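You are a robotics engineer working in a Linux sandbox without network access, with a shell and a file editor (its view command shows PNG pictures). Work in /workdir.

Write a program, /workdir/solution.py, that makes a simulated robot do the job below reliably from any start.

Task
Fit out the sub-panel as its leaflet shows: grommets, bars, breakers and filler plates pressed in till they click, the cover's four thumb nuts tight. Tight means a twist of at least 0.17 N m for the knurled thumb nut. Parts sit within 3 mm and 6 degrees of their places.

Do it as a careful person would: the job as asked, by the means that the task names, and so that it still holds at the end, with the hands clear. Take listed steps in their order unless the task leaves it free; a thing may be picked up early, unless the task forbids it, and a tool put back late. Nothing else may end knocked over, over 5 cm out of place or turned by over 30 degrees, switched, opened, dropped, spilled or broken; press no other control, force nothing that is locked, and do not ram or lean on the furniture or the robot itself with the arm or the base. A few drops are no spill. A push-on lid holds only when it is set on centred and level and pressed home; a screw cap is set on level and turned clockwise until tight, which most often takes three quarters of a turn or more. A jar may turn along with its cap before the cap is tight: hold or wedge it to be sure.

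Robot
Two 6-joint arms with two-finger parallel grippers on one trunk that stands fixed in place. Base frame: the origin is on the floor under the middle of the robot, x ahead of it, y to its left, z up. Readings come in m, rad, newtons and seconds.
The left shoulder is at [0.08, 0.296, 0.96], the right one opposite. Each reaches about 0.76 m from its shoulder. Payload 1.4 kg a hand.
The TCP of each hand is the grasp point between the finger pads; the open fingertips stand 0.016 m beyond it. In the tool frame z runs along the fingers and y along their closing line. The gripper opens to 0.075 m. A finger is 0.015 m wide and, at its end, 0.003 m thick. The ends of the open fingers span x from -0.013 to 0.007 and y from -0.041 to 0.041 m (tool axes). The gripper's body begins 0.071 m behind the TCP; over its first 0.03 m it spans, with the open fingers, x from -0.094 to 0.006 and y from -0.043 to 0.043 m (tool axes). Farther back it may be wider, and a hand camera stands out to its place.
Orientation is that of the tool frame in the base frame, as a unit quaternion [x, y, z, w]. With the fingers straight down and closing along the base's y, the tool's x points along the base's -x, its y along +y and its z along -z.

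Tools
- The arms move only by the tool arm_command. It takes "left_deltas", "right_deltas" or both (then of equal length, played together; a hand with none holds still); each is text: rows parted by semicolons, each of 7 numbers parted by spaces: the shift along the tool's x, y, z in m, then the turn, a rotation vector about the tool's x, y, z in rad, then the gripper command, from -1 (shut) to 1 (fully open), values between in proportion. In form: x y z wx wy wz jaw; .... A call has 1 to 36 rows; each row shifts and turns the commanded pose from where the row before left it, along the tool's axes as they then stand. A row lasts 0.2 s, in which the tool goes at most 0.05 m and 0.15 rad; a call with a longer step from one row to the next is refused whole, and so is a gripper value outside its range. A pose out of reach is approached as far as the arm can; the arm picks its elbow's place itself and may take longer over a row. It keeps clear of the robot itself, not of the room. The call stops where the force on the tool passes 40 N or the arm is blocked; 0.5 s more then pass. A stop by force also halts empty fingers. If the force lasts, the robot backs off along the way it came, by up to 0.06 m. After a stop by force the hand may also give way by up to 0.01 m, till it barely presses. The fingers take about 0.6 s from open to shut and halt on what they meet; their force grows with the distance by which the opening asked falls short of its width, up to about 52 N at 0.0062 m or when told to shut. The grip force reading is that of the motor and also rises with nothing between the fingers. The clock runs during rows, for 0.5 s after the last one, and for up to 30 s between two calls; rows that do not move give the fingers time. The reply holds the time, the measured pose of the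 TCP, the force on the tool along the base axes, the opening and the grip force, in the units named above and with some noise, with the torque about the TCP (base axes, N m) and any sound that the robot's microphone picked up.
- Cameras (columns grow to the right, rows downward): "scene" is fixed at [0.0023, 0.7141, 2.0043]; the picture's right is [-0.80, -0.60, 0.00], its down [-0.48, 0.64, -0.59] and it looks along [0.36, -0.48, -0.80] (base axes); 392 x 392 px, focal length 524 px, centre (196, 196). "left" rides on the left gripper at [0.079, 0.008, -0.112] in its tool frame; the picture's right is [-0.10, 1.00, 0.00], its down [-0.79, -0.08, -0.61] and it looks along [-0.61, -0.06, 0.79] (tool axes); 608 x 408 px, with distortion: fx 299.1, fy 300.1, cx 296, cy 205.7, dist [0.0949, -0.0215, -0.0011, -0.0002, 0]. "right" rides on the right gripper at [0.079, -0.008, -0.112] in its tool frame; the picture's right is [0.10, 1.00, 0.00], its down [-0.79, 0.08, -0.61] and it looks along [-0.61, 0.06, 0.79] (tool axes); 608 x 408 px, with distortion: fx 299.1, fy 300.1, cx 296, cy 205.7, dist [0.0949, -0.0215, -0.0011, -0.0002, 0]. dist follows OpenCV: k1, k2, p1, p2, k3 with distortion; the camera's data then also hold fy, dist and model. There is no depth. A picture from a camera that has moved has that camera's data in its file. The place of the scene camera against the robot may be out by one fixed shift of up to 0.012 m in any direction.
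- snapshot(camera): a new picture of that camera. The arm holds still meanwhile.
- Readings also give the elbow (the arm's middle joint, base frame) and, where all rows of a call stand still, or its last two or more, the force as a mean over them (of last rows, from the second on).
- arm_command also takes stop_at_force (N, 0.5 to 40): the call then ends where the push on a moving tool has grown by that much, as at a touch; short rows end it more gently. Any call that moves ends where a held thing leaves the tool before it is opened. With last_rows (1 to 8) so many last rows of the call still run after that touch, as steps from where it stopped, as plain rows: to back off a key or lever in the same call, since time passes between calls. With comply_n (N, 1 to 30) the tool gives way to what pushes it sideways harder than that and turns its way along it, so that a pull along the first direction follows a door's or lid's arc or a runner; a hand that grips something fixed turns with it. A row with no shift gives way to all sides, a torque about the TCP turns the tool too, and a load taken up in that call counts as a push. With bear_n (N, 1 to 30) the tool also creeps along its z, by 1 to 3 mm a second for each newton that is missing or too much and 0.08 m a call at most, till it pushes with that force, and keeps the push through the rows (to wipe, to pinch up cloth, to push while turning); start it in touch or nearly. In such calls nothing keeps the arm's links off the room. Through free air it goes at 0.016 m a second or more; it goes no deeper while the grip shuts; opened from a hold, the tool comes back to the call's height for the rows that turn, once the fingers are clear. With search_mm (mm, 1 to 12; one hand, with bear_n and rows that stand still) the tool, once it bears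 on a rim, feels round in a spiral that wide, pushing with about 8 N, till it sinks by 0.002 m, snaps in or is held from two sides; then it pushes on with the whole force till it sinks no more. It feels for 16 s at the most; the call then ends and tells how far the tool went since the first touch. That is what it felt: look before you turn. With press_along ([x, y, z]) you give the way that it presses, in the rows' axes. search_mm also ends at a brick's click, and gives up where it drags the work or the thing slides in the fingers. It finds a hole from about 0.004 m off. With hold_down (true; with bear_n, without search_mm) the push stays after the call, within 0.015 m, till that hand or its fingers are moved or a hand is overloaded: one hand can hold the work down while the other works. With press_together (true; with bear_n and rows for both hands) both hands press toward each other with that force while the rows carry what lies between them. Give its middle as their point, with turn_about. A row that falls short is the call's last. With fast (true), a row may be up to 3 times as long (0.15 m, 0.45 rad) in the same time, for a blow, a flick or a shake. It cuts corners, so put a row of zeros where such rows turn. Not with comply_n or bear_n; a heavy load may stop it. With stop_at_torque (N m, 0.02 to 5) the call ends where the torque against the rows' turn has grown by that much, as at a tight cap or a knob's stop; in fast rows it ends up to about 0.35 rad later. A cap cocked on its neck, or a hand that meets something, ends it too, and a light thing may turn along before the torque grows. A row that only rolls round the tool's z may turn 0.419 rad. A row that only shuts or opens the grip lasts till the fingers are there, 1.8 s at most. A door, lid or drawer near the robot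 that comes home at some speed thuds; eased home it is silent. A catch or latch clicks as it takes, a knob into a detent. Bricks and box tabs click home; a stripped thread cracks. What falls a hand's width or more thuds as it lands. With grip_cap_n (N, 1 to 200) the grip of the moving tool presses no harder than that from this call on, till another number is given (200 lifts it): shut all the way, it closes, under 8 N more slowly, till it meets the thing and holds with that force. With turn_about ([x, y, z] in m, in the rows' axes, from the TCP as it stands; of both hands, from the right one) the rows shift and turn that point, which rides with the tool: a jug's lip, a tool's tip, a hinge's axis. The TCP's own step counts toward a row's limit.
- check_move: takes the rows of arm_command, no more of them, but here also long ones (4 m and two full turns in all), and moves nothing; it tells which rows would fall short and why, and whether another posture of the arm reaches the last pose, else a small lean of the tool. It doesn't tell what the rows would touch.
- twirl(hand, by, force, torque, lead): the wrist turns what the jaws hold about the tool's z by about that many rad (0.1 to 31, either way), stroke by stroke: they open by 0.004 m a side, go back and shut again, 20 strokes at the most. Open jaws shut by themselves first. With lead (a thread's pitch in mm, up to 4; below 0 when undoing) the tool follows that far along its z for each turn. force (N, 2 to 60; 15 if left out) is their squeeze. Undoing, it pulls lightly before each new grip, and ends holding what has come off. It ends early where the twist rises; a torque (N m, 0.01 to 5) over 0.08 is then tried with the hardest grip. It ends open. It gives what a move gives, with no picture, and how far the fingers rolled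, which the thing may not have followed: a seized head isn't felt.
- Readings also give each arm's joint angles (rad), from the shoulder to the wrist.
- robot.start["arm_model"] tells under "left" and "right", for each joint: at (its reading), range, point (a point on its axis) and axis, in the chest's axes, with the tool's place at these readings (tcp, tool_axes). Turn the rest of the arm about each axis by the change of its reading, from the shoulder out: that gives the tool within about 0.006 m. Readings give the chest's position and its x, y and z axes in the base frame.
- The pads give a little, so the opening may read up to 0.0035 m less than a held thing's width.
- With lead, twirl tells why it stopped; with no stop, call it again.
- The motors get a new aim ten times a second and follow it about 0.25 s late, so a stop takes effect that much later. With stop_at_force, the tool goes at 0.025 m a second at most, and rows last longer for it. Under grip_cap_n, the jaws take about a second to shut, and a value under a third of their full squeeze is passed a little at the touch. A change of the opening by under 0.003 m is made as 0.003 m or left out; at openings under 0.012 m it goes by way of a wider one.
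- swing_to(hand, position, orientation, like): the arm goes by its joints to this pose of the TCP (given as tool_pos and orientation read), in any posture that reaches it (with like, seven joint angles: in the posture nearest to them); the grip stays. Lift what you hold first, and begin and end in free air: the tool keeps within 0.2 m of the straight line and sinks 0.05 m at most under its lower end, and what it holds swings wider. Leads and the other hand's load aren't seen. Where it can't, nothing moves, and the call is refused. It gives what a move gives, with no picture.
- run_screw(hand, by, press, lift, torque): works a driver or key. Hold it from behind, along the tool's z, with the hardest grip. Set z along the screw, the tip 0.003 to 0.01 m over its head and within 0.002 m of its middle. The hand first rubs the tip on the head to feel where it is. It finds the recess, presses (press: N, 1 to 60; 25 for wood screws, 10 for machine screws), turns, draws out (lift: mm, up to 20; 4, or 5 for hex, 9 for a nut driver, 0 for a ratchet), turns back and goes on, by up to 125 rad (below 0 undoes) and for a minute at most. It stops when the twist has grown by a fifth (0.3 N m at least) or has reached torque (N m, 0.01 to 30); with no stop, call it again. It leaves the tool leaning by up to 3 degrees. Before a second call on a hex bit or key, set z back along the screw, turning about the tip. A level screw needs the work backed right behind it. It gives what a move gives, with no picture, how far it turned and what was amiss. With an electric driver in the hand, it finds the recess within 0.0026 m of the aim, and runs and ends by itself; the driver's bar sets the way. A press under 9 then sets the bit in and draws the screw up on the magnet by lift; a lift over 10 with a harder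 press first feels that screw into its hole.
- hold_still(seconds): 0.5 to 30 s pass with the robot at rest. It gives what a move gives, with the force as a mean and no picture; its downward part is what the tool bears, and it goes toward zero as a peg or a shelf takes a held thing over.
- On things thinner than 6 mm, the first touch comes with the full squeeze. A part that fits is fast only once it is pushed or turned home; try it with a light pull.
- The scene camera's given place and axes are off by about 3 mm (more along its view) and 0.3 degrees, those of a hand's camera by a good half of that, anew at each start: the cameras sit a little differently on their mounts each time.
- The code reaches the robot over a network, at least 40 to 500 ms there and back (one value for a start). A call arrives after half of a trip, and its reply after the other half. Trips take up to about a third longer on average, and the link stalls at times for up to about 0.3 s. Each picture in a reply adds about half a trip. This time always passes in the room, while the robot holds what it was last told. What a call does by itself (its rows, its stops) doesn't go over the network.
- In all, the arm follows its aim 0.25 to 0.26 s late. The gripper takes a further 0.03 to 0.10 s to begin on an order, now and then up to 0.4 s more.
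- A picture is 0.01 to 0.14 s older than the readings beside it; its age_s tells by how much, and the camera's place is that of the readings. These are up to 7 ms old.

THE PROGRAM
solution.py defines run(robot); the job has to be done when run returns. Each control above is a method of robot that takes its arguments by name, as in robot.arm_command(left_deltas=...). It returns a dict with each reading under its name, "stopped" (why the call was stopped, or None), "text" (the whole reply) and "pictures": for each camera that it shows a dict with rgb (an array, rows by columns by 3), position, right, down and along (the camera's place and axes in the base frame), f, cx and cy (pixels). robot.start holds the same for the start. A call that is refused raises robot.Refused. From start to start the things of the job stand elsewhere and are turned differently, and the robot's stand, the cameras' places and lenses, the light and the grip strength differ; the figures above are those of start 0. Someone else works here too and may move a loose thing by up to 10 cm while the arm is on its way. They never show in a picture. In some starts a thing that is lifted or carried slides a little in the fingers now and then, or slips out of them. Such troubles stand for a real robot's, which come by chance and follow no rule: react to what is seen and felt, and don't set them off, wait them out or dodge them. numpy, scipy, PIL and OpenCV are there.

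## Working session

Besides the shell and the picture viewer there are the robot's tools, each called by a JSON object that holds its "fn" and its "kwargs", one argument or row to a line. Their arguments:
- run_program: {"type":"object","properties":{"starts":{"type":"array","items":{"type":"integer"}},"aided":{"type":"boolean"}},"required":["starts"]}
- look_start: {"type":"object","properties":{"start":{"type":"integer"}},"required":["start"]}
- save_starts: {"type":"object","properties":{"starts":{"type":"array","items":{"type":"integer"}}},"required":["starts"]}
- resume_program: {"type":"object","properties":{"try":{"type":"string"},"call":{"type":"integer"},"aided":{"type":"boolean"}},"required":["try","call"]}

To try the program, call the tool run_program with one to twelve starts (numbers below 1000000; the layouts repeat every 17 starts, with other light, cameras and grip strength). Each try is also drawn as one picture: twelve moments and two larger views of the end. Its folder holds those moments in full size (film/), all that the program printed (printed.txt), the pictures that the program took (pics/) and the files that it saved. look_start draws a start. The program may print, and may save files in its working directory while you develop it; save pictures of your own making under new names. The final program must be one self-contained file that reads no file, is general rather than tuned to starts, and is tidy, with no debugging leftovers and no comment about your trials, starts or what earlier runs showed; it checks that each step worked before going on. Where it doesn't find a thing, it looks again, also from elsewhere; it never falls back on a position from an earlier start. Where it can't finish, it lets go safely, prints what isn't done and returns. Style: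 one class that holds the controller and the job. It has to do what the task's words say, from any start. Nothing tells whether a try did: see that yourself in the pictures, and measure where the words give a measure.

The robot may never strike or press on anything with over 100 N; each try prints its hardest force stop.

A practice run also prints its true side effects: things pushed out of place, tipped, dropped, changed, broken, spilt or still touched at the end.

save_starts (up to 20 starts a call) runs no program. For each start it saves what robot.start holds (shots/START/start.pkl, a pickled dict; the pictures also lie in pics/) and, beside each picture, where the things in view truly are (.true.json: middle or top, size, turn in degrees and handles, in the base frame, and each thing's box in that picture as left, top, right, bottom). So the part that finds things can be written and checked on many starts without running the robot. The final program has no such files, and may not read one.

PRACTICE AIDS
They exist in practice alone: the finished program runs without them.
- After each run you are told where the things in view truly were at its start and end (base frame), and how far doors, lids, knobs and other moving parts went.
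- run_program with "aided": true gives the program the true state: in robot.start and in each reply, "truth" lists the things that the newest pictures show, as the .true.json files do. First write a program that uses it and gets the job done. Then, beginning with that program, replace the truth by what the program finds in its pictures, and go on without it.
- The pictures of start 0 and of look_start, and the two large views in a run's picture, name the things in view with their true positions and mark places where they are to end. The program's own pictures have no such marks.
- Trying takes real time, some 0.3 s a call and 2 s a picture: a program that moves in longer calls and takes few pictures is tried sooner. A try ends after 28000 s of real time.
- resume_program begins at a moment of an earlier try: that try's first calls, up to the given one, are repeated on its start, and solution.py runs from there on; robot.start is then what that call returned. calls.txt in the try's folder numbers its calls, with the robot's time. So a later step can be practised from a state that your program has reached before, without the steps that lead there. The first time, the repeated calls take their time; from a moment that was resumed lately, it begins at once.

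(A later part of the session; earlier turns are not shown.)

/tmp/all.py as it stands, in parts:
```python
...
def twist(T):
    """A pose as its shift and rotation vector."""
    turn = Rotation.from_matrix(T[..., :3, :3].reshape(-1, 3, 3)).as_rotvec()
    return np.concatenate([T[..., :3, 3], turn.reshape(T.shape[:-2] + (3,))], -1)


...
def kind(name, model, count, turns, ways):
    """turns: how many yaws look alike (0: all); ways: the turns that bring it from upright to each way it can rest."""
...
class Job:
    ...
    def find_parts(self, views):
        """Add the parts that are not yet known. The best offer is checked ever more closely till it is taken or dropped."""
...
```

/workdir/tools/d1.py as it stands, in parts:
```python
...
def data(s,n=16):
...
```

```bash
cd /workdir && cat src/b_vision.py
```

```text
# ---------------------------------------------------------------- solid models and their fit to pictures

PAINTS = dict(wood=(165, 130, 92), board=(140, 100, 50), steel=(128, 128, 130), black=(48, 45, 42), hole=(40, 28, 16),
              copper=(215, 120, 65), white=(205, 198, 185), metal=(175, 172, 166), green=(40, 120, 50),
              red=(190, 45, 40), blue=(45, 85, 175), brass=(200, 155, 50), yellow=(215, 160, 25), hand=(55, 53, 50))
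PAINT = {name: i for i, name in enumerate(PAINTS)}
COLOURS = [PAINT[name] for name in ('green', 'red', 'blue', 'yellow', 'copper')]
TINT = np.log(np.array(list(PAINTS.values()), float) + 20)
OPPONENT = np.array([[1 / 3, 1 / 3, 1 / 3], [0.9, -0.9, 0], [0.45, 0.45, -0.9]])


def solid(paint, corners, step=2.5, edges=True):
    """A convex solid, with marks spread along its edges."""
    pts = np.array(corners, float) / 1000
    hull = ConvexHull(pts)
    planes, face = np.unique(np.round(hull.equations, 6) + 0.0, axis=0, return_inverse=True)
    marks = []
    for i, neighbours in enumerate(hull.neighbors if edges else []):
        for j in neighbours:
            if i < j and face[i] != face[j]:
                a, b = pts[list(set(hull.simplices[i]) & set(hull.simplices[j]))]
                count = max(1, round(norm(b - a) * 1000 / step))
                for t in (np.arange(count) + 0.5) / count:
                    marks.append([*(a + t * (b - a)), *(b - a) / norm(b - a), *planes[face[i], :3], *planes[face[j], :3]])
    low, high = pts.min(0), pts.max(0)
    return NS(paint=PAINT[paint], planes=planes, pts=pts, faces=pts[hull.simplices], normals=hull.equations[:, :3],
              low=low, high=high, radius=norm(pts - (low + high) / 2).max(), marks=np.array(marks).reshape(-1, 12))


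def box(paint, x, y, z, foot=0, top=0, **options):
    """x and y are spans, or lengths about zero; the foot and the top may be chamfered."""
    x, y = [np.array((-v / 2, v / 2) if np.isscalar(v) else v) for v in (x, y)]
    levels = (z[0], foot), (z[0] + foot, 0), (z[1] - top, 0), (z[1], top)
    return solid(paint, np.unique(np.vstack([grid(x + (c, -c), y + (c, -c), [h]) for h, c in levels]), axis=0), **options)


def rod(paint, at, diameter, span, axis=Z, sides=16, **options):
    angle = (np.arange(sides) + 0.5) * 2 * np.pi / sides
    radius = np.resize(diameter, 2) / 2 / np.cos(np.pi / sides) ** 0.67
    pts = np.array([(at[0] + r * np.cos(a), at[1] + r * np.sin(a), h) for a in angle for r, h in zip(radius, span)])
    return solid(paint, pts[:, {Z: [0, 1, 2], Y: [0, 2, 1]}[axis]], **options)


def shape(solids):
    low, high = np.min([s.low for s in solids], 0), np.max([s.high for s in solids], 0)
    return NS(solids=solids, marks=np.vstack([s.marks for s in solids]), low=low, high=high, corners=grid(*zip(low, high)),
              owner=np.concatenate([np.full(len(s.marks), i) for i, s in enumerate(solids)]),
              mids=np.array([(s.low + s.high) / 2 for s in solids]), radii=np.array([s.radius for s in solids]))


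def shell(solids, spacing):
    """Points all over the surface of some solids."""
    pts = [s.pts for s in solids]
    for corners in np.vstack([s.faces for s in solids]):
        n = int(np.ceil(2 * norm(corners - np.roll(corners, 1, 0)).max() / spacing))
        share = grid(np.arange(n + 1), np.arange(n + 1)) / n
        pts.append(corners[0] + share[share.sum(1) <= 1] @ (corners[1:] - corners[0]))
    pts = np.vstack(pts)
    return pts[np.unique(np.round(pts / spacing), axis=0, return_index=True)[1]]


def gaps(things, pts, far=0.02):
    """How far each point is from the nearest of a list of (shape, pose); below zero inside one."""
    flat = pts.reshape(-1, 3)
    out, low, high = np.full(len(flat), far), flat.min(0, initial=9) - far, flat.max(0, initial=-9) + far
    for model, T in things:
        corners = put(T, model.corners)
        if (corners.min(0) < high).all() and (corners.max(0) > low).all():
            local = put(inv(T), flat)
            near = np.flatnonzero(((local > model.low - far) & (local < model.high + far)).all(1))
            local = local[near].T
            out[near] = np.min([out[near]] + [(s.planes[:, :3] @ local + s.planes[:, 3:]).max(0)
                                              for s in model.solids if s.high[Z] - s.low[Z] > 2e-4], 0)
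    return out.reshape(pts.shape[:-1])


def cast(scene, rays):
    """The nearest hit of each camera ray on a list of (shape, pose in the camera's frame)."""
    n = len(rays)
    hit = NS(depth=np.full(n, 9.0), thing=np.full(n, -1), solid=np.full(n, -1), paint=np.full(n, -1),
             normal=np.zeros((n, 3)))
    length2 = (rays ** 2).sum(1)
    for k, (model, T) in enumerate(scene):
        eye, local = -T[:3, 3] @ T[:3, :3], rays @ T[:3, :3]
        rel = model.mids - eye
        near = (rel ** 2).sum(1)[:, None] - np.maximum(rel @ local.T, 0) ** 2 / length2 < model.radii[:, None] ** 2
        for i in np.flatnonzero(near.any(1)):
            s, idx = model.solids[i], np.flatnonzero(near[i])
            slope = s.planes[:, :3] @ local[idx].T + 1e-12
            t = -(s.planes[:, :3] @ eye + s.planes[:, 3])[:, None] / slope
            enter = np.where(slope < 0, t, -9)
            first = enter.max(0)
            ok = (first < np.where(slope > 0, t, 9).min(0)) & (first > 0) & (first < hit.depth[idx])
            if ok.any():
                idx = idx[ok]
                hit.depth[idx], hit.thing[idx], hit.solid[idx], hit.paint[idx] = first[ok], k, i, s.paint
                hit.normal[idx] = s.planes[enter[:, ok].argmax(0), :3] @ T[:3, :3].T
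    return hit


def develop(picture):
    """A picture freed of its distortion, with the camera's pose as it was read."""
    (h, w), f, centre = picture['rgb'].shape[:2], picture['f'], np.array([picture['cx'], picture['cy']])
    lens = np.array([[f, 0, centre[0]], [0, picture.get('fy', f), centre[1]], [0, 0, 1]])
    f *= 1.06
    ideal = np.array([[f, 0, centre[0]], [0, f, centre[1]], [0, 0, 1]])
    distortion = np.array(picture.get('dist', np.zeros(5)), float)
    mx, my = cv2.initUndistortRectifyMap(lens, distortion, None, ideal, (w, h), cv2.CV_32FC1)
    rgb = cv2.remap(picture['rgb'].astype(np.float32), mx, my, cv2.INTER_CUBIC, borderMode=cv2.BORDER_REPLICATE)
    axes = Rotation.from_matrix(np.array([picture[key] for key in ('right', 'down', 'along')]).T)
    return NS(log=np.log(cv2.GaussianBlur(rgb.clip(0, 255), (0, 0), 0.8) + 20), f=f, centre=centre, size=np.array([w, h]),
              rgb=rgb.clip(0, 255).astype(np.uint8),  #dbg
              valid=(mx > 1) & (mx < w - 2) & (my > 3) & (my < h - 2), read=frame(picture['position'], axes.as_rotvec()))


def pixels(view, P):
    return P[..., :2] / np.maximum(P[..., 2:], 1e-3) * view.f + view.centre


def rays_at(view, uv):
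    return np.c_[(uv - view.centre) / view.f, np.ones(len(uv))]


def sample(image, uv):
    flat = np.asarray(uv, np.float32).reshape(-1, 2)
    where = np.vstack([flat, np.zeros((256 - len(flat) % 256, 2), np.float32)]).reshape(-1, 256, 2)
    out = cv2.remap(image, where, None, cv2.INTER_LINEAR, borderMode=cv2.BORDER_REPLICATE)
    return out.reshape(-1, *image.shape[2:])[:len(flat)].reshape(*uv.shape[:-1], *image.shape[2:])


def outline(view, model, T, others=()):
    """The edge marks of a model that the camera can see, with the colour step expected across each."""
    m, R = model.marks, T[:3, :3]
    P = put(T, m[:, :3])
    front_a, front_b = (m[:, 6:9] @ R.T * P).sum(1) < 0, (m[:, 9:] @ R.T * P).sum(1) < 0
    smooth = (m[:, 6:9] * m[:, 9:]).sum(1) > 0.85
    uv = pixels(view, P)
    inside = (P[:, Z] > 0.02) & (uv > 3).all(1) & (uv < view.size - 4).all(1)
    idx = np.flatnonzero(np.where(smooth, front_a != front_b, front_a | front_b) & inside)
    idx = idx[view.valid[uv[idx, 1].astype(int), uv[idx, 0].astype(int)]]
    P, uv = P[idx], uv[idx]
    along = pixels(view, P + m[idx, 3:6] @ R.T * 1e-3) - uv
    span = norm(along) + 1e-9
    normal = along[:, ::-1] * (-1, 1) / span[:, None]
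    hit = cast([(model, T), *others], rays_at(view, np.vstack([uv + normal * d for d in (-0.15, 0.15, -2, 2)])))
    thing, owner, depth, paint, face = (a.reshape(4, len(idx), *a.shape[1:])
                                        for a in (hit.thing, hit.solid, hit.depth, hit.paint, hit.normal))
    before = depth < P[:, Z] - 0.002
    own = ((thing[:2] == 0) & (owner[:2] == model.owner[idx]) & (np.abs(depth[:2] - P[:, Z]) < 0.002)).any(0)
    covered = before[:2].any(0) | ((thing[2:] != 0) & before[2:]).any(0)
    differs = (paint[2] != paint[3]) | ((face[2] * face[3]).sum(1) < 0.8) | (np.abs(depth[2] - depth[3]) > 0.012)
    clean = (paint[0] == paint[2]) & (paint[1] == paint[3])
    keep = own & ~covered & differs & clean & (span > 0.25e-3 * view.f / P[:, Z])
    step = np.where((paint[2:] >= 0).all(0)[:, None], TINT[paint[3]] - TINT[paint[2]], 0) @ OPPONENT.T
    return NS(idx=idx[keep], pts=m[idx[keep], :3], normal=normal[keep], step=step[keep], uv=uv[keep])


def matches(view, marks, uv, reach):
    """For each mark: how far across its edge the picture's edge lies, and how sure that is."""
    t = np.arange(-reach - 1.5, reach + 1.6, 0.5)
    profile = sample(view.log, uv[:, None] + marks.normal[:, None] * t[:, None]) @ OPPONENT.T
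    slope, t = profile[:, 2:] - profile[:, :-2], t[1:-1]
    size = norm(marks.step)[:, None]
    signed = np.maximum((slope * (marks.step / (size + 1e-9))[:, None]).sum(2), 0)
    r = np.where(size > 0.45, signed, np.abs(slope[..., 0]))
    peak = (r[:, 1:-1] >= r[:, :-2]) & (r[:, 1:-1] > r[:, 2:])
    merit = peak * np.sqrt(r[:, 1:-1]) * np.exp(-0.5 * (t[1:-1] / (0.8 * reach)) ** 2)
    k, found = merit.argmax(1) + 1, merit.max(1) > 0
    a, b, c = (r[np.arange(len(k)), k + d] for d in (-1, 0, 1))
    offset = t[k] + 0.25 * (a - c) / np.minimum(a - 2 * b + c, -1e-6)
    return found * offset, found * b ** 2 / (b ** 2 + 0.04 ** 2)


def jacobian(view, T, marks):
    """Pixels across each edge per small shift and turn of the model in its own axes."""
    P = put(T, marks.pts)
    g = np.c_[marks.normal, -(marks.normal * P[:, :2]).sum(1) / P[:, Z]] * (view.f / P[:, 2:]) @ T[:3, :3]
    return np.c_[g, np.cross(marks.pts, g)]


def fit(view, model, T, others=(), prior=None, reaches=(8, 5, 3, 2, 1.5), centre=None):
    """Draw a model's pose in the camera's frame onto the picture's edges; None if too little of it shows."""
    prior = stiffness(0.02, 0.2) if prior is None else prior
    back = inv(T if centre is None else centre)
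    for reach in reaches:
        marks = outline(view, model, T, others)
        if len(marks.idx) < 10:
            return None
        for _ in range(3):
            offset, sure = matches(view, marks, pixels(view, put(T, marks.pts)), reach)
            J, away, d = jacobian(view, T, marks), twist(back @ T), np.zeros(6)
            for scale in (reach, reach / 2, reach / 3):
                w = sure / (1 + ((offset - J @ d) / scale) ** 2) ** 2 / 4
                info = J.T @ (J * w[:, None])
                d = np.linalg.solve(info + prior, J.T @ (w * offset) - prior @ away)
            T = T @ untwist(d)
    good = sure * np.exp(-0.5 * ((offset - J @ d) / 0.7) ** 2)
    return NS(T=T, info=info, score=good.mean(), count=len(good), marks=marks, good=good)


def stiffness(shift, turn, at=np.eye(4)):
    """The information matrix of a pose that is known to within these spreads at a frame that it carries."""
    carry = np.kron(np.eye(2), at[:3, :3].T) @ np.block([[np.eye(3), np.cross(at[:3, 3], np.eye(3))], [np.zeros((3, 3)), np.eye(3)]])
    return carry.T @ np.diag(1 / np.r_[np.resize(shift, 3), np.resize(turn, 3)] ** 2) @ carry


# Lightness, warmth and greenness of each paint against the table's wood, and their spreads.
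LOOKS = dict(wood=((-0.05, 0, 0), (0.22, 0.06, 0.015)), board=((-0.34, 0.12, 0.02), (0.2, 0.07, 0.017)),
             steel=((-0.1, -0.33, -0.025), (0.34, 0.08, 0.013)), black=((-0.55, -0.32, -0.022), (0.42, 0.1, 0.013)),
             hole=((-1.3, 0.1, -0.01), (0.25, 0.15, 0.035)), copper=((-0.1, 0.35, -0.06), (0.35, 0.18, 0.035)),
             white=((0.35, -0.28, -0.013), (0.22, 0.07, 0.012)), metal=((0.2, -0.33, -0.02), (0.28, 0.07, 0.012)),
             green=((-0.35, -0.36, 0.35), (0.45, 0.13, 0.11)), red=((-0.2, 0.42, -0.35), (0.45, 0.26, 0.11)),
             blue=((-0.15, -0.97, -0.08), (0.4, 0.25, 0.035)), brass=((0, 0.37, 0.16), (0.4, 0.12, 0.05)),
             yellow=((0, 0.55, 0.23), (0.27, 0.22, 0.08)), hand=((-0.8, -0.2, -0.02), (0.25, 0.09, 0.015)))
COARSE = 2


def coarse_pixels(view):
    return grid(np.arange(0, view.size[1], COARSE), np.arange(0, view.size[0], COARSE))[:, ::-1].astype(float)


def rate_paints(view):
    """How well each paint suits each pixel of a coarse grid; the table sets the white balance, and glare has no hue."""
    features = view.log[::COARSE, ::COARSE] @ np.array([[1 / 3, 1, -0.5], [1 / 3, 0, 1], [1 / 3, -1, -0.5]])
    rays = rays_at(view, coarse_pixels(view)) @ view.pose[:3, :3].T
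    spot = view.pose[:3, 3] + rays * ((TABLE_Z - view.pose[Z, 3]) / np.minimum(rays[:, 2:], -1e-3))
    near = (np.abs(spot[:, :2] - (0.45, 0)) < (0.3, 0.55)).all(1).reshape(features.shape[:2])
    seen = features[near & view.valid[::COARSE, ::COARSE]]
    wood = np.quantile(np.vstack([seen, (4.9, 0.38, 0.03)]), (0.6, 0.75, 0.5), axis=0).diagonal()
    for spread in ((1, 0.12, 0.05), (1, 0.1, 0.04), (0.5, 0.08, 0.03), (0.5, 0.06, 0.02), (0.4, 0.05, 0.02)):
        w = np.exp(-0.5 * (((seen - wood) / spread) ** 2).sum(1))
        wood = (w @ seen + wood) / (w.sum() + 1)
    features = (features - wood).astype(np.float32)
    trust = np.where(view.log[::COARSE, ::COARSE].max(-1, keepdims=True) > np.log(268), np.float32((1, 0.2, 0.01)), 1)
    suits = np.stack([-2.5 * np.log1p((trust * ((features - mean) / spread) ** 2).sum(-1) / 4) - 0.3 * np.log(spread.prod())
                      for mean, spread in np.array([LOOKS[name] for name in PAINTS], np.float32)], -1)
    return np.maximum(suits - suits.max(-1, keepdims=True), -4).astype(np.float16)


def speckles(model, count):
    """Points spread over a model's open surface: place, normal, paint and the area that each stands for."""
    random, rows = np.random.default_rng(0), []
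    areas = [norm(np.cross(s.faces[:, 1] - s.faces[:, 0], s.faces[:, 2] - s.faces[:, 0])) / 2 for s in model.solids]
    worth = [4 if s.paint in COLOURS else 1 for s in model.solids]
    for s, area, k in zip(model.solids, areas, worth):
        n = int(np.ceil(count * k * area.sum() / sum(a.sum() for a in areas)))
        which = np.searchsorted(np.cumsum(area) / area.sum(), (np.arange(n) + 0.5) / n)
        pts = np.einsum('nk,nki->ni', random.dirichlet((1, 1, 1), n), s.faces[which])
        above = pts + s.normals[which] * 4e-4
        free = np.all([(above @ o.planes[:, :3].T + o.planes[:, 3]).max(1) > 0 for o in model.solids], 0)
        rows.append(np.c_[pts, s.normals[which], np.full(n, s.paint), np.full(n, area.sum() / n)][free])
    return np.vstack(rows)


def explain(view, scene, afresh=True):
    """Note on a view's coarse grid the depth of the known things (shape, pose) and how well their paints suit it."""
    size = view.suits.shape[:2]
    if afresh:
        view.depth, view.known = np.float32(9) * view.valid[::COARSE, ::COARSE], view.suits[..., 0].astype(np.float32)
        view.depth[[0, -1]] = view.depth[:, [0, -1]] = 0
    for model, T in scene:
        T = inv(view.pose) @ T
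        corners = put(T, model.corners)
        uv = pixels(view, corners) / COARSE if corners[:, Z].min() > 0.01 else np.array([(0, 0), view.size])
        (u0, v0), (u1, v1) = (np.clip(limit, 0, size[::-1]).astype(int) for limit in (uv.min(0), uv.max(0) + 2))
        v, u = grid(np.arange(v0, v1), np.arange(u0, u1)).T
        hit = cast([(model, T)], rays_at(view, np.c_[u, v] * COARSE))
        near = (hit.thing >= 0) & (hit.depth < view.depth[v, u])
        v, u = v[near], u[near]
        view.depth[v, u], view.known[v, u] = hit.depth[near], view.suits[v, u, hit.paint[near]]


def gains(view, dots, poses):
    """For each pose: how much better the picture is explained with the thing there, and the pixels seen."""
    T = (inv(view.pose) @ poses).astype(np.float32)
    dots = dots.astype(np.float32)
    P = T[:, :3, :3] @ dots[:, :3].T + T[:, :3, 3:]
    facing = -(np.einsum('nji,nj->ni', T[:, :3, :3], T[:, :3, 3]) @ dots[:, 3:6].T + (dots[:, :3] * dots[:, 3:6]).sum(1))
    depth = np.maximum(P[:, Z], 0.01)
    u, v = (((P[:, i] / depth * view.f + view.centre[i]) / COARSE + 0.5).clip(0, view.depth.shape[1 - i] - 1).astype(int)
            for i in (X, Y))
    area = np.maximum(facing, 0) * dots[:, 7] * view.f ** 2 / depth ** 3 * (depth < view.depth[v, u] + 0.003)
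    return (area * (view.suits[v, u, dots[:, 6].astype(int)] - view.known[v, u])).sum(1), area.sum(1)


def edge_gains(view, marks, poses, blur):
    """For each pose in the camera's frame: how much of the expected edges the picture shows there."""
    soft = cv2.GaussianBlur(view.log, (0, 0), blur) @ OPPONENT.T.astype(np.float32)
    use = np.arange(len(marks.idx))[::len(marks.idx) // 200 + 1]
    size, uv = norm(marks.step[use]), pixels(view, put(poses, marks.pts[use]))
    step = sample(soft, uv + blur * marks.normal[use]) - sample(soft, uv - blur * marks.normal[use])
    agree = np.where(size > 0.45, (step * marks.step[use]).sum(-1) / (size + 1e-9), np.abs(step[..., 0]))
    return np.sqrt((agree * sample(view.valid.astype(np.float32), uv)).clip(0, 0.25)).sum(-1) / max(len(use), 1)


def seek(view, model, T, others, prior):
    """Like fit, for a pose that may be as far off as the prior allows: the best of several starts."""
    marks, random = outline(view, model, T, others), np.random.default_rng(0)
    if len(marks.idx) < 10:
        return None
    spread = np.linalg.cholesky(np.linalg.inv(prior))
    draws = random.normal(size=(1500, 6))
    for blur, size in ((3, 0.3), (2, 0.12), (1.2, 0)):
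        merit = edge_gains(view, marks, T @ untwist(draws @ spread.T), blur) - 0.002 * (draws ** 2).sum(1)
        spots, best = pixels(view, put(T @ untwist(draws @ spread.T), marks.pts[::len(marks.pts) // 8])), []
        for _ in range(12 if size else 3):
            best.append(merit.argmax())
            merit[norm(spots - spots[best[-1]]).mean(1) < 1.2 * blur + 1] = -9
        draws = (draws[best][:, None] + size * random.normal(size=(len(best), 60 if size else 1, 6))).reshape(-1, 6)
    fits = [fit(view, model, start, others, prior, (4, 2.5, 1.5, 1.5), T) for start in [T, *(T @ untwist(draws @ spread.T))]]
    return max(filter(None, fits), key=lambda found: found.score * found.count ** 0.3, default=None)
```

```bash
cd /workdir && cat tools/d1.py tools/p1.py tools/dev.py tools/ed.py tools/par tools/res.py tools/stats.py; cat /tmp/sv.py
```

```text
from dev import *
import resource
NAMES={'panel cover':'cover','cable grommet':'grommet','thirty amp breaker':'30 A breaker','twenty amp breaker':'20 A breaker','fifteen amp breaker':'15 A breaker','knurled thumb nut':'thumb nut'}
def tkind(t): return KINDS[NAMES.get(t['name'],t['name'])]
def rundir(s): return sorted(glob.glob(f'/workdir/runs/03[47]_start{s}'))[-1].split('/')[-1]
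def truths(run):
    out=[]
    for n,k,r in records(run):
        for t in r.get('truth',[]):
            if t['name'] in NAMES or t['name'] in KINDS:
                if not any(o['name']==t['name'] and norm(np.subtract(o['centre'],t['centre']))<0.005 for o in out): out.append(t)
    return out
def data(s,n=16):
    run=rundir(s); R=records(run,'files'); J=Job(NS(start=R[0][2])); V=[]
    f=f'/workdir/data/cal2_{s}_{n}.pkl'; cached=os.path.exists(f) and not os.environ.get('RECAL')
    if not cached:
        for h in J.hands: J.fit_mount(J.view_of(h,R[0][2]['pictures'][h.name]))
    for name,k,r in R[1:]:
        if name=='snapshot':
            if len(V)<n: h=J.hands[k['camera']=='right']; V.append(J.view_of(h,load(r['pictures'][h.name]))); del r['pictures'][h.name]['rgb']
        else: J.hear(r)
    if cached:
        J.panel,J.hands[0].errors,J.hands[1].errors=pickle.load(open(f,'rb'))
    else:
        for v in V[:10]:
            found=J.spot_panel(v)
            if found: J.panel=v.pose@found.T; J.sight_panel(v,found)
        for doubt in (0.04,0.015):
            J.calibrate(); J.sightings=[]
            for v in V[:10]: J.check_panel(J.locate(v),doubt)
        J.calibrate()
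        for v in V[10:]:
            c=len(J.sightings); J.check_panel(J.locate(v))
            if len(J.sightings)>c: J.calibrate()
        pickle.dump((J.panel,J.hands[0].errors,J.hands[1].errors),open(f,'wb'))
    for v in V: J.locate(v)
    return J,V,truths(run)
def compare(J,TR):
    A=np.array([put(p.pose,p.kind.middle) for p in J.parts]); B=np.array([t['centre'] for t in TR]); M=np.eye(2); o=np.zeros(2)
    for it in range(3):
        d=norm((A[:,None,:2]@M+o)-B[None,:,:2]); j=d.argmin(0); ok=d.min(0)<0.025/(1+it*0.6); a,b=A[j[ok],:2],B[ok,:2]
        u,_,vt=np.linalg.svd((a-a.mean(0)).T@(b-b.mean(0))); M=u@vt; o=b.mean(0)-a.mean(0)@M
    out=[];err=[];good=set()
    for t,jj,dd in zip(TR,j,d.min(0)):
        p=J.parts[jj]; tilt=np.degrees(np.arccos(p.pose[2,2].clip(-1,1))); k=tkind(t)
        dy=(np.degrees(twist(p.pose)[5])-t['yaw']+180/max(1,k.turns))%(360/max(1,k.turns))-180/max(1,k.turns) if t['tilt']<5 and k.turns else 0
        if dd>0.007 or p.kind is not k or abs(tilt-t['tilt'])>10 or abs(dy)>6: out.append(f"MISS {k.name} {t['centre']} t{t['tilt']:.0f} -> "+(f"{p.kind.name} d={dd*1000:.0f} t{tilt:.0f} dy{dy:.0f} sc {p.score:.2f}" if dd<0.02 else 'none'))
        else: err.append(dd*1000)
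        if dd<0.02: good.add(jj)
    for i,p in enumerate(J.parts):
        if i not in good and sum(tkind(t) is p.kind for t in TR)==p.kind.count: out.append(f"EXTRA {p.kind.name} {put(p.pose,p.kind.middle).round(3)} {p.score:.2f} {p.merit:.0f}")
    J.align=(M,o)
    return out,err
if __name__=='__main__':
  for s in eval(sys.argv[1]):
    J,V,TR=data(s,int(sys.argv[2]) if len(sys.argv)>2 else 16); t=time.time()
    J.find_parts(V); out,err=compare(J,TR)
    print(s,'%.0fs'%(time.time()-t),len(J.parts),'/',len(TR),'err %.1f %.1f'%(np.mean(err),np.max(err)),*['%s %.2f/%.0f'%(f[0].name[-5:],min([p.score for p in J.parts if p.kind in f],default=0),min([p.merit for p in J.parts if p.kind in f],default=0)) for f in FAMILIES],resource.getrusage(0).ru_maxrss//1000,'MB',flush=True)
    for o in out[:7]: print('    ',o)
from t4 import *
def loaded(s):
    J=Job(NS(start=pickle.load(open(f'/workdir/shots/{s}/start.pkl','rb')))); J.panel,E=pickle.load(open(f'/workdir/data/cal_s{s}.pkl','rb'))
    for h,e in zip(J.hands,E): h.errors=e
    J.parts=[NS(kind=KINDS[n],pose=T) for n,T in pickle.load(open(f'/workdir/data/parts_s{s}.pkl','rb'))]
    J.area=ConvexHull(np.vstack([put(T,m.corners)[:,:2] for m,T in J.scene()[1:]])).equations
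    return J
if __name__=='__main__':
  for n in KINDS: t=time.time(); g=grips_of(n); print(n,len(g.tool),g.seats.sum(),'%.1f'%(time.time()-t),end='; ')
  print()
  for s in eval(sys.argv[1]):
    J=loaded(s); done=[]; line=[]; t=time.time()
    for tk in LEAFLET:
        c=[p for p in J.parts if p.kind is tk.kind and not any(p is d for d in done)]
        if not c: J.parts.append(NS(kind=tk.kind,pose=J.panel@tk.seat)); done.append(J.parts[-1]); line.append('--'); continue
        for depth in range(3):
            b=max([J.best_pick(p,tk,depth) for p in c],key=lambda b:b.value)
            if b.value>0.3*0.4**depth: break
        p=b.part if b.value else c[0]
        line.append('%s:%s'%(tk.kind.name[:3].strip(),'%s%d%s%02d'%(b.hand.name[0],depth,b.step.how[:3][-1],b.value*99) if b.value else 'FAIL(%.2f)'%max(J.ease(h,p.pose@spins(p.kind),grips_of(p.kind.name),J.obstacles(p)).max() for h in J.hands for p in c)))
        p.pose=J.panel@tk.seat; done.append(p)
    print(s,'%.0fs'%(time.time()-t),*line,flush=True)
import pickle, glob, sys, time
import build,os
open('/tmp/all.py','w').write(build.src); exec(compile(build.src,'/tmp/all.py','exec'))
np.set_printoptions(suppress=True,linewidth=200)
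def log(*a):
    if os.environ.get('V'): print(*a)
def draw(v, items, scale=2, crop=None, gamma=1):
    im = cv2.resize((255*(v.rgb/255.)**gamma).astype(np.uint8), None, fx=scale, fy=scale, interpolation=cv2.INTER_CUBIC)
    for uv, col in items:
        for p in uv: cv2.circle(im, tuple(int(x) for x in np.round(((p + 0.5) * scale - 0.5) * 8)), 6, col, -1, cv2.LINE_AA, 3)
    if crop is not None: 
        c=[int(max(0,x)*scale) for x in crop]; im = im[c[1]:c[3], c[0]:c[2]]
    return np.ascontiguousarray(cv2.rotate(im, cv2.ROTATE_180)[..., ::-1])
def sheet(ims,cols,out='/tmp/m.png',labels=None):
    H=max(i.shape[0] for i in ims);W=max(i.shape[1] for i in ims)
    ims=[cv2.copyMakeBorder(i,0,H-i.shape[0],0,W-i.shape[1],0) for i in ims]
    for i,l in zip(ims,labels or []): cv2.putText(i,str(l),(3,13),0,0.42,(0,255,255),1)
    while len(ims)%cols: ims.append(np.zeros_like(ims[0]))
    cv2.imwrite(out,np.vstack([np.hstack(ims[i:i+cols]) for i in range(0,len(ims),cols)]))
def tcp(last,h): return frame(last[h+'_tool_pos'],Rotation.from_quat(last[h+'_orientation']).as_rotvec())
def records(run,pics=False):
    out=[]; f=open(f'/workdir/runs/{run}/rec.pkl','rb')
    while True:
        try: out.append(pickle.load(f))
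        except (EOFError,pickle.UnpicklingError): break
    if pics:
        files={c:sorted(glob.glob(f'/workdir/runs/{run}/pics/*_{c}.png'),key=lambda f:int(f.split('/')[-1].split('_')[0])) for c in('left','right','scene')}
        for i,r in enumerate(out):
            for c,p in r[2].get('pictures',{}).items():
                p['file']=files[c].pop(0)
                if pics==True or i==0: load(p)
    return out
def load(p):
    if 'rgb' not in p: p['rgb']=cv2.imread(p['file'])[...,::-1]
    return p
def topmap(J,hi=(),k=420):
    im=np.full((int(0.62*k),int(1.3*k),3),(150,180,200),np.uint8); px=lambda P:np.c_[(0.62-P[:,1])*k,(0.8-P[:,0])*k]
    for m,T in J.scene()[1:]:
        for s in sorted(m.solids,key=lambda s:put(T,s.pts)[:,2].max()):
            cv2.fillConvexPoly(im,cv2.convexHull((px(put(T,s.pts))*8).astype(np.int32)),list(PAINTS.values())[s.paint][::-1],cv2.LINE_AA,3)
    for P in hi: cv2.circle(im,tuple(px(P[None])[0].astype(int)),5,(255,0,255),-1)
    for h in J.hands: cv2.circle(im,tuple(px(np.array([[0.06,0.3*h.side]]))[0].astype(int)),int(0.67*k),(0,0,0),1)
    return im
def keep(*a): pass
def checkpoint(*a): pass
def kept(run):
    out=[]; f=open(glob.glob(f'/workdir/runs/{run}*/views.pkl')[0],'rb')
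    while True:
        try: out.append(NS(**pickle.load(f)))
        except (EOFError,pickle.UnpicklingError): return out
def opened(v):
    if v.rgb.ndim<3:
        v.rgb=cv2.imdecode(v.rgb,1); H,W=v.rgb.shape[:2]; v.size=np.array([W,H]); v.log=np.log(cv2.GaussianBlur(v.rgb.astype(np.float32),(0,0),0.8)+20)
        v.valid,v.whole=[np.unpackbits(a)[:H*W].reshape(H,W)>0 for a in(v.valid,v.whole)]
    return v
def overlay(v,scale=1,crop=None,gamma=0.7,marks=True):
    opened(v); b=inv(v.pose); things=[(PANEL,b@v.panel)]+[(KINDS[n].model,b@T) for n,T in v.parts]; hs=[x for n,T,w,_ in v.hands for x in hand_shapes(w,b@T,PALM)]
    items=[(outline(v,m,T,[t for t in things if t[1] is not T]+hs).uv[::2 if scale<2 else 1],(0,255,0) if m is PANEL else (255,0,255)) for m,T in things] if marks else []
    return draw(v,items,scale,crop,gamma)
def state(run,call):
    G=globals()
    if 'restore' not in G:
        s=open('/workdir/tools/dbg.py').read(); exec(s[s.index('import io as _io'):].replace('def checkpoint','def _cp'),G); G['_pickle']=pickle; G['_n']=[0,0]
    return restore(None,open(glob.glob(f'/workdir/runs/{run}*/state_{call}.txt')[0]).read())
def states(run): return sorted(int(f.split('_')[-1][:-4]) for f in glob.glob(f'/workdir/runs/{run}*/state_*.txt'))
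import glob
def path(k): return glob.glob(f'/workdir/src/{k}_*.py')[0]
def sub(k,a,b,n=1):
    f=path(k); s=open(f).read(); assert a in s,(f,a); open(f,'w').write(s.replace(a,b,n))
def cut(k,a,b,new):
    f=path(k); s=open(f).read(); i=s.index(a); j=s.index(b,i+1) if b else len(s); open(f,'w').write(s[:i]+new+s[j:])
#!/bin/bash
# par script listA listB [args]
export OMP_NUM_THREADS=1 OPENBLAS_NUM_THREADS=1; cd /workdir/tools
timeout 560 python3 -u $1 "$2" $4 $5 > /tmp/a.txt 2>&1 & timeout 560 python3 -u $1 "$3" $4 $5 > /tmp/b.txt 2>&1; wait; cat /tmp/a.txt /tmp/b.txt
# res.py RUN CALL FILE : build solution.py that restores the checkpoint and then runs FILE's go(robot,J)
import sys,glob,subprocess
run,call,f=sys.argv[1:4]
blob=open(glob.glob(f'/workdir/runs/{run}*/state_{call}.txt')[0]).read()
open('/tmp/x.py','w').write(open('/workdir/tools/x3.py').read()+'\n'+open(f).read()+f'\nBLOB="{blob}"\ndef run(robot):\n    J=restore(Recorder(robot),BLOB,{call}); go(robot,J)\n')
subprocess.run(['python3','/workdir/tools/build.py','/tmp/x.py'])
import sys,glob,re
for f in sorted(glob.glob(f'/workdir/runs/{sys.argv[1]}*/log.txt'),key=lambda f:int(f.split('start')[1].split('/')[0])):
    out=[];downs=0;force='';extra=''
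    for l in open(f):
        if ' down ' in l and '|' in l: downs+=1
        m=re.search(r'thrust (\d+) .* True',l)
        if m: force=m.group(1)
        if re.search(r'\] hand over',l): extra+='h'
        if re.search(r'\] stand',l): extra+='s'
        if 'SETBACK' in l: extra+='D' if 'left the' in l else 'm' if 'missed' in l else 'n' if 'within reach' in l else '!'
        if 'FAILED' in l: extra+='F'
        if 'FORGET' in l and 0: extra+='f'
        m=re.search(r'wound ([\d.]+)',l)
        if m: force='t'+m.group(1)
        m=re.search(r'\[\d+ (\d+)\] RESULT (\d+).*(True|False)',l)
        if m: out.append(f"{m.group(2)}:{extra}{downs}{'/'+force if force else ''}{'' if m.group(3)=='True' else 'XX'}"); downs=0;force=extra=''; t=m.group(1)
    print(f.split('/')[-2][4:],*out,'|',extra,t if out else '')
def run(robot):
    J=Job(Recorder(robot)); t=_time.process_time(); J.survey(); checkpoint(J,'end'); log('cpu',_time.process_time()-t)
```

```bash
cd /workdir && for r in runs/032_start*; do echo $r; grep -h "reply:" $r/log.txt | sed 's/^\[[0-9 ]*\] *//' | cut -c1-110 | sort | uniq -c | sort -rn | head -8; done; grep -h "closed" runs/032*/log.txt | awk '{printf "%.1f/%s ", $4-$6, $6}'; echo; python3 tools/stats.py 032; grep -h RESULT runs/032_start6/log.txt | awk '{printf "%s%s:%s ", $1,$2,$NF}'
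```

```text
runs/032_start10
    772 reply:   ['stops so far']
     10 reply:  snap 
      1 reply: stopped in row 13 (left hand): the held thing left the tool; the comma  ['stops so far']
      1 reply: stopped in row 12 (left hand): the arm was blocked; the commanded pose  ['stops so far']
      1 reply:   ['left hand out of reach, approached as far as the arm can', 'stops so far']
runs/032_start11
     11 reply:  snap 
      1 reply: stopped in row 7 (left hand): the held thing left the tool; the comman  
      1 reply: stopped in row 1 (right hand): the held thing left the tool; the comma thud 
      1 reply:   ['left hand out of reach, approached as far as the arm can']
runs/032_start6
   1053 reply:   ['stops so far']
      9 reply:  snap 
      3 reply:  snap ['stops so far']
      2 reply: stopped in row 11 (left hand): the arm was blocked; the commanded pose  ['stops so far']
      2 reply:   ['right hand out of reach, approached as far as the arm can']
      1 reply: stopped in row 6 (right hand): the torque grew by the amount asked; th  ['stops so far']
      1 reply: stopped in row 4 (right hand): the torque grew by the amount asked; th  ['stops so far']
      1 reply: stopped in row 30 (right hand): the torque grew by the amount asked; t  ['stops so far']
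runs/032_start8
    892 reply:   ['stops so far']
      8 reply:  snap 
      6 reply:  snap ['stops so far']
      1 reply: stopped in row 6 (left hand): the torque grew by the amount asked; the  ['stops so far']
      1 reply: stopped in row 23 (right hand): the torque grew by the amount asked; t  ['stops so far']
      1 reply: stopped in row 18 (right hand): the held thing left the tool; the comm  ['stops so far']
      1 reply: stopped in row 12 (left hand): the arm was blocked; the commanded pose  ['stops so far']
      1 reply: stopped in row 10 (left hand): the held thing left the tool; the comma  ['stops so far']
-1.2/27.0 -1.4/27.0 -1.5/27.0 0.0/22.0 -0.9/11.0 -0.9/11.0 -0.9/11.0 -1.2/50.0 -0.1/44.7 -1.5/50.0 -0.3/18.4 -0.2/45.8 -0.3/18.4 -1.5/65.0 -1.5/65.0 -0.3/18.4 -0.1/10.4 -1.5/50.0 -0.3/18.4 -1.5/65.0 0.2/24.5 -0.3/18.4 -0.3/18.4 -0.3/18.4 -0.3/18.4 -0.3/18.4 -0.3/18.4 -0.3/18.4 -0.3/18.4 -0.3/18.4 -0.3/18.4 -0.3/18.4 -0.3/18.4 -0.3/18.4 -0.3/18.4 -0.3/18.4 -0.2/18.4 -1.5/65.0 -0.2/18.4 -3.0/27.0 -2.1/27.0 -1.5/27.0 0.0/22.0 0.0/22.0 -0.9/11.0 -22.0/22.0 0.2/22.0 -0.9/11.0 0.4/10.4 -0.3/44.7 -0.4/18.4 -0.1/18.4 -0.1/10.4 -1.6/50.0 -0.4/18.4 -1.8/50.0 -0.1/18.4 -0.3/45.8 -0.4/18.4 -0.3/14.2 -0.3/14.2 -0.3/14.2 -0.3/14.2 -0.3/14.2 -1.3/27.0 -1.6/27.0 -2.0/27.0 -1.4/27.0 -3.2/27.0 0.0/22.0 -1.3/11.0 0.0/22.0 -1.1/11.0 -1.2/50.0 -0.2/44.7 -0.4/18.4 -1.8/50.0 -0.2/18.4 9.2/65.0 -1.6/50.0 -0.4/18.4 -0.4/18.4 -0.6/45.8 0.2/24.5 -0.6/18.4 -0.3/14.2 -0.3/14.2 -0.3/14.2 -1.9/24.0 -1.3/24.0 -1.7/24.0 -1.3/24.0 -0.6/11.2 -0.2/11.2 -0.2/11.2 -1.0/27.0 -1.9/27.0 -2.6/27.0 -0.9/11.0 -22.0/22.0 0.1/22.0 -1.1/11.0 -10.4/10.4 -35.2/45.8 -10.4/10.4 -0.1/10.4 -0.1/44.7 0.0/18.4 -0.5/18.4 -1.9/50.0 0.0/18.4 -1.5/65.0 -1.5/65.0 -0.2/18.4 -0.2/18.4 -1.5/50.0 -0.2/18.4 -0.4/65.0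 -0.1/65.0 -0.2/18.4 -0.4/14.2 -1.2/24.0 -1.5/24.0 -1.7/24.0 -0.2/11.2 -0.2/11.2 -0.2/11.2 -0.2/11.2 
start6 0:1/18 1:s3/12 2:s!!!3/18 3:h1/18 4:h5/18 5:h1/24 6:1/24 7:h1/18 8:mh1/18 9:F8/18 10:hh1/12 11:nnnnn!n0XX 12:nhh1 13:1/t6.1 14:1/t6.2 15:1/t6.1 16:n1/t6.2 17:nFs10/18 18:nn!nnnn0XX |  3753
start8 0:5/18 1:5/12 2:7/12 3:3/12 4:mh1/18 5:mmms1/18 6:s1/18 7:h1/18 8:hh2/18 9:1/18 10:h1/12 11:hh2/18 12:1 13:1/t6.1 14:!5/t6.8 15:!!!!!!!0XX 16:1/t7.0 17:s1/18 18:s2/24 |  3597
start10 0:7/12 1:3/12 2:2/18 3:h1/24 4:s1/18 5:h1/24 6:h1/24 7:h1/18 8:nnhh1/12 9:hh1/24 10:hhssss!sssss!ssss!sDnsn!1XX 11:nnFFF!hhF36XX |  3697
start11 0:5/12 1:2/12 2:4/18 3:Dh1/12 4:mh1/18 5:s1/24 6:1/18 7:1/12 8:hhDnnn!nn0XX 9:1/18 10:h1/18 11:s1/12 12:hhFFFFFFF63XX |  3444
[68102]:3 [167255]:15 [275426]:8 [337513]:4 [447652]:6 [507755]:5 [551828]:8 [600907]:5 [6801065]:34 [8891360]:14 [9681513]:32 [11031845]:45 [12162023]:17 [13162271]:6 [14722582]:5 [15762832]:6 [16863131]:12 [19303504]:19 [20433753]:29 
```

```bash
cd /workdir/tools && cat > d4.py <<'E'
from d1 import *
for s in eval(sys.argv[1]):
    J,V,TR=data(s); J.find_parts(V)
    pickle.dump((J.panel,[h.errors for h in J.hands],[(p.kind.name,p.pose) for p in J.parts]),open(f'/workdir/data/lay_{s}.pkl','wb'))
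    print(s,twist(J.panel)[[0,1,5]].round(3),len(J.parts),sorted(set((t['name'][:6],round(t['tilt'])) for t in TR if t['tilt']>3)),flush=True)
E
./par d4.py "range(17,23)" "range(23,29)"
```

```text
17 [ 0.559 -0.084 -1.582] 19 [('fiftee', 90), ('neutra', 90), ('twenty', 90)]
18 [ 0.574 -0.092 -1.591] 19 [('fiftee', 90), ('ground', 90), ('neutra', 90), ('thirty', 90), ('twenty', 90)]
19 [ 0.47  -0.132 -1.574] 18 [('fiftee', 90), ('ground', 90), ('neutra', 90), ('thirty', 90), ('twenty', 90)]
20 [ 0.481 -0.184 -1.583] 18 [('fiftee', 90), ('ground', 90), ('neutra', 90), ('thirty', 90), ('twenty', 90)]
21 [ 0.525 -0.03  -1.572] 19 [('fiftee', 90), ('ground', 90), ('neutra', 93), ('thirty', 90)]
22 [ 0.516 -0.138 -1.581] 19 [('fiftee', 90), ('ground', 90), ('neutra', 90), ('thirty', 90), ('twenty', 90)]
23 [ 0.431 -0.025 -1.559] 19 [('fiftee', 90), ('ground', 90), ('neutra', 90), ('thirty', 90), ('twenty', 90)]
24 [ 0.502 -0.074 -1.56 ] 18 [('fiftee', 90), ('ground', 90), ('thirty', 90), ('twenty', 90)]
25 [ 0.473 -0.026 -1.57 ] 19 [('fiftee', 90), ('ground', 90), ('thirty', 90), ('twenty', 90)]
26 [ 0.52  -0.032 -1.573] 18 [('fiftee', 90), ('ground', 90), ('neutra', 90), ('thirty', 90), ('twenty', 90)]
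27 [ 0.467 -0.031 -1.575] 19 [('fiftee', 90), ('neutra', 90), ('thirty', 90), ('twenty', 90)]
28 [ 0.464  0.018 -1.582] 19 [('fiftee', 90), ('ground', 90), ('neutra', 90), ('thirty', 90), ('twenty', 90)]
```

```bash
cd /workdir && for s in 8 10 11; do grep -n -B7 -A3 "held thing left" runs/032_start$s/log.txt | grep -v "settle\|view\|CHECK" | cut -c1-170 | sed 's/^[0-9]*[-:]//' ; echo ----; done | head -90; grep "SETBACK" runs/032_start8/log.txt | cut -c1-150 | tail -9
```

```text
[1477 2946]    reply:   ['stops so far']
[1478 2948]    reply:   ['stops so far']
[1479 2949]    reply:   ['stops so far']
[1480 2951]    reply:   ['stops so far']
[1481 2952]    reply:   ['stops so far']
[1481 2952]    nut gripped 22.3
[1482 2957]    reply: stopped in row 18 (right hand): the held thing left the tool; the comm  ['stops so far']
[1482 2957]    stroke 6.5 [ 0.01 -0.05 -0.02] [ -3.   1. -13.  -0.  -6.  -1.] [18.9 -2.3  8.1]
[1483 2958]    reply:   ['stops so far']
[1484 2959]    reply:   ['stops so far']
-
[1629 3339]    stroke 6.4 [0.16 0.14 0.4 ] [  5.  33. -46.  29.  19.  54.] [-1.8  1.5 -1.5]
[1630 3340]    reply:   ['stops so far']
[1631 3345]    reply:   ['stops so far']
[1632 3346]    reply:   ['stops so far']
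[1633 3348]    reply:   ['stops so far']
[1633 3348]    nut gripped 22.3
[1634 3351]    reply: stopped in row 10 (left hand): the held thing left the tool; the comma  ['stops so far']
[1634 3351]    stroke 6.8 [-0.04 -0.04  0.05] [  3.   5. -15.   0.  -0.   6.] [ 7.4 -3.   9.7]
[1635 3353]    reply:   ['stops so far']
[1636 3354]    reply:   ['stops so far']
----
[1099 2346]    reply:   ['stops so far']
[1099 2346]    regain [  2. -13.   2.  -9.   1.   1.] None
[1099 2346]    thrust 30 [-0.9 11.  -0.4] [ 2.2 -0.3  0.7] False
[1099 2346] SETBACK slot 7 row 20 steps farther than a row can; nothing moved
[1099 2346] stand left depth 2 value 0.01
[1099 2346]    travel left way 1 room -18 ends [-2. 16.]
[1100 2363]    reply:   ['stops so far']
[1101 2366]    reply: stopped in row 13 (left hand): the held thing left the tool; the comma  ['stops so far']
[1101 2366] SETBACK slot 7 stopped in row 13 (left hand): the held thing left the tool; the commanded pose is now the measured one
[1101 2366] FORGET 15 A breaker [ 0.486 -0.071  0.879]
[1102 2367]    reply:   ['stops so far']
[1102 2367]    regain [ -3. -14.   2.  -1.   9. -11.] None
----
[256 409]    recheck neutral bar 0.56 255/836 [ 0.1 -1.9  0.2] [ 0. -0. -3.]
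[256 409]    identify neutral bar [    0. -1227.]
[256 409]    travel left way 1 room 5 ends [16. 16.]
[260 415]    closed 22.0 of 22.0 52.2
[261 417]    reply: stopped in row 7 (left hand): the held thing left the tool; the comman  
[261 417] SETBACK the white seat stopped in row 7 (left hand): the held thing left the tool; the commanded pose is now the measured one
[261 417] FORGET neutral bar [0.563 0.508 0.748]
[262 418]    regain [ -0. -13.   2.  -7.  -2.  -2.] None
[262 418] SEARCH 3 [0.52673024 0.51426781 0.80079435] ['neutral bar']
-
[567 920]    travel left way 1 room 5 ends [16. 16.]
[569 922]    panel 0.54 294 [-1.6 -0.7 -5.6  7.8 38.7 -4.2] [-1.7 -0.4 -5.4  6.9 38.8 -3.5]
[569 922]    held 0.63 141 [ 0.9 -0.1 -1.7  0.1  2.8 -2. ]
[569 922] hand over right depth 1 value 0.12
[569 922]    travel right way 1 room 5 ends [16. 16.]
[570 926]    travel left way 1 room 5 ends [16. 16.]
[571 927]    reply: stopped in row 1 (right hand): the held thing left the tool; the comma thud 
[571 927] SETBACK slot 6 stopped in row 1 (right hand): the held thing left the tool; the commanded pose is now the measured one
[572 928]    regain [-2.  6. -9.  7.  2.  1.] None
[572 928] FORGET 20 A breaker [0.399 0.02  0.99 ]
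[572 928] SEARCH 3 [ 0.39549635 -0.02160562  1.00907486] ['20 A breaker']
----
[546 959] SETBACK slots 1 and 2 the fingers missed the part
[1427 2841] SETBACK stud 2 the nut is not between the fingers
[1494 2976] SETBACK stud 3 row 4 steps farther than a row can; nothing moved
[1494 2976] SETBACK stud 3 row 4 steps farther than a row can; nothing moved
[1494 2976] SETBACK stud 3 row 4 steps farther than a row can; nothing moved
[1494 2976] SETBACK stud 3 row 4 steps farther than a row can; nothing moved
[1494 2976] SETBACK stud 3 row 4 steps farther than a row can; nothing moved
[1494 2976] SETBACK stud 3 row 4 steps farther than a row can; nothing moved
[1494 2976] SETBACK stud 3 row 4 steps farther than a row can; nothing moved
```

```bash
cd /workdir && for s in 8 6; do grep -E "stroke [5-9]|tighten|wound|arc |SETBACK stud" runs/032_start$s/log.txt | cut -c1-175 | uniq | sed 's/  */ /g'; echo ----; done
```

```text
[1141 2178] arc left 240 lean 0
[1190 2368] stroke 5.3 [-0.15 -0.07 0.06] [ 3. -23. 23. -18. 1. 8.] [0.7 0.6 0.1]
[1197 2384] stroke 6.0 [-0.21 -0.28 -0.07] [ 1. -7. 11. -10. 1. -1.] [ 0.2 -0.7 0.7]
[1207 2397] tighten 0.30/0.24 0.44/0.27
[1209 2400] wound 6.1 True
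[1320 2562] arc right 165 lean 18
[1427 2841] SETBACK stud 2 the nut is not between the fingers
[1427 2841] arc right 165 lean 18
[1445 2882] stroke 5.0 [ 0.03 -0.08 -0.01] [ -9. -21. 25. -25. -0. -5.] [-0.4 0.3 4.5]
[1465 2910] tighten 0.09/0.09 0.08/0.05 0.07/0.06 0.05/0.04 0.09/0.05 0.14/0.08 0.08/0.03 0.13/0.07 0.06/0.09 0.05/0.07 0.04/0.04
[1469 2922] stroke 5.6 [ 0.21 -0.36 0.06] [ 1. -8. 28. -19. 18. -1.] [-0.5 0.2 -1.6]
[1473 2937] stroke 6.0 [0.1 0.14 0.5 ] [ 1. 12. -9. 14. 12. 62.] [-0.4 -1.1 -1.3]
[1482 2957] stroke 6.5 [ 0.01 -0.05 -0.02] [ -3. 1. -13. -0. -6. -1.] [18.9 -2.3 8.1]
[1492 2972] tighten 0.23/0.18 0.29/0.26 0.43/0.36
[1494 2976] wound 6.8 True
[1494 2976] SETBACK stud 3 row 4 steps farther than a row can; nothing moved
[1525 3043] arc left 153 lean 30
[1606 3277] stroke 5.1 [ 0.1 -0.35 0.06] [ 10. 25. -36. 18. 20. 8.] [-1.2 -0.9 -2.7]
[1611 3294] stroke 5.5 [0.07 0.16 0.05] [ 10. 29. -30. 14. 16. 12.] [-1.6 -1.4 -0.5]
[1620 3315] stroke 5.9 [0.14 0.05 0.48] [ 7. 28. -58. 39. 19. 58.] [-1.3 0.8 -3.8]
[1629 3339] stroke 6.4 [0.16 0.14 0.4 ] [ 5. 33. -46. 29. 19. 54.] [-1.8 1.5 -1.5]
[1634 3351] stroke 6.8 [-0.04 -0.04 0.05] [ 3. 5. -15. 0. -0. 6.] [ 7.4 -3. 9.7]
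[1643 3365] tighten 0.43/0.47
[1645 3369] wound 7.0 True
----
[1255 2084] arc left 240 lean 0
[1297 2246] stroke 5.3 [0.27 0.03 0.24] [ -8. -15. 4. 3. -8. 19.] [ 0.4 -0.5 -0.3]
[1302 2257] stroke 6.0 [-0.05 -0.23 0.04] [-12. -2. -3. 3. -1. -5.] [ 0.2 -1. 1.2]
[1314 2268] tighten 0.25/0.34 0.43/0.26 0.45/0.33
[1316 2271] wound 6.1 True
[1359 2335] arc right 234 lean 6
[1417 2510] stroke 5.2 [ 0.15 -0.33 0.01] [ -2. -8. 18. -10. 4. 3.] [-0.7 -1.9 0.2]
[1434 2526] tighten 0.11/0.06 0.04/0.07 0.06/0.02 0.08/0.10 0.02/0.06 -0.01/0.11 0.08/0.05 0.05/0.05 0.03/0.07 0.09/0.04 0.09/0.01
[1438 2539] stroke 5.3 [-0.01 0.06 -0.06] [-1. -2. -1. -3. 1. -3.] [-1.8 1. -0.9]
[1457 2562] tighten 0.09/0.05 0.08/0.05 0.06/0.04 0.06/0.02 0.07/0.00 0.02/0.02 0.03/0.09 0.05/0.06 0.06/0.04 0.04/0.01 0.03/0.01
[1462 2571] stroke 6.0 [ 0. -0.15 -0.1 ] [-1. 2. -5. -2. 0. 0.] [-1.3 0.9 0. ]
[1470 2580] tighten 0.25/0.30 0.44/0.35
[1472 2582] wound 6.2 True
[1514 2640] arc right 240 lean 0
[1560 2808] stroke 5.3 [-0.01 -0.06 0.08] [ 3. -13. 13. -7. -1. 23.] [ 0. 1. -0.3]
[1565 2820] stroke 6.0 [-0.02 -0.07 0.01] [ 2. -2. 5. -2. 1. 9.] [ 0.7 0.1 -0.1]
[1574 2829] tighten 0.30/0.23 0.36/0.27
[1576 2832] wound 6.1 True
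[1576 2832] SETBACK stud 4 no thumb nut within reach
[1629 2932] arc left 234 lean 6
[1673 3104] stroke 5.2 [0.04 0.15 0.04] [ -1. -9. -14. 14. -11. 1.] [-0.4 0.7 -0.6]
[1677 3118] stroke 5.9 [ 0.03 -0.04 0.01] [-2. -2. -5. 1. -1. -5.] [ 1.6 -0.6 -0.3]
[1684 3128] tighten 0.40/0.34
[1686 3131] wound 6.2 True
----
```

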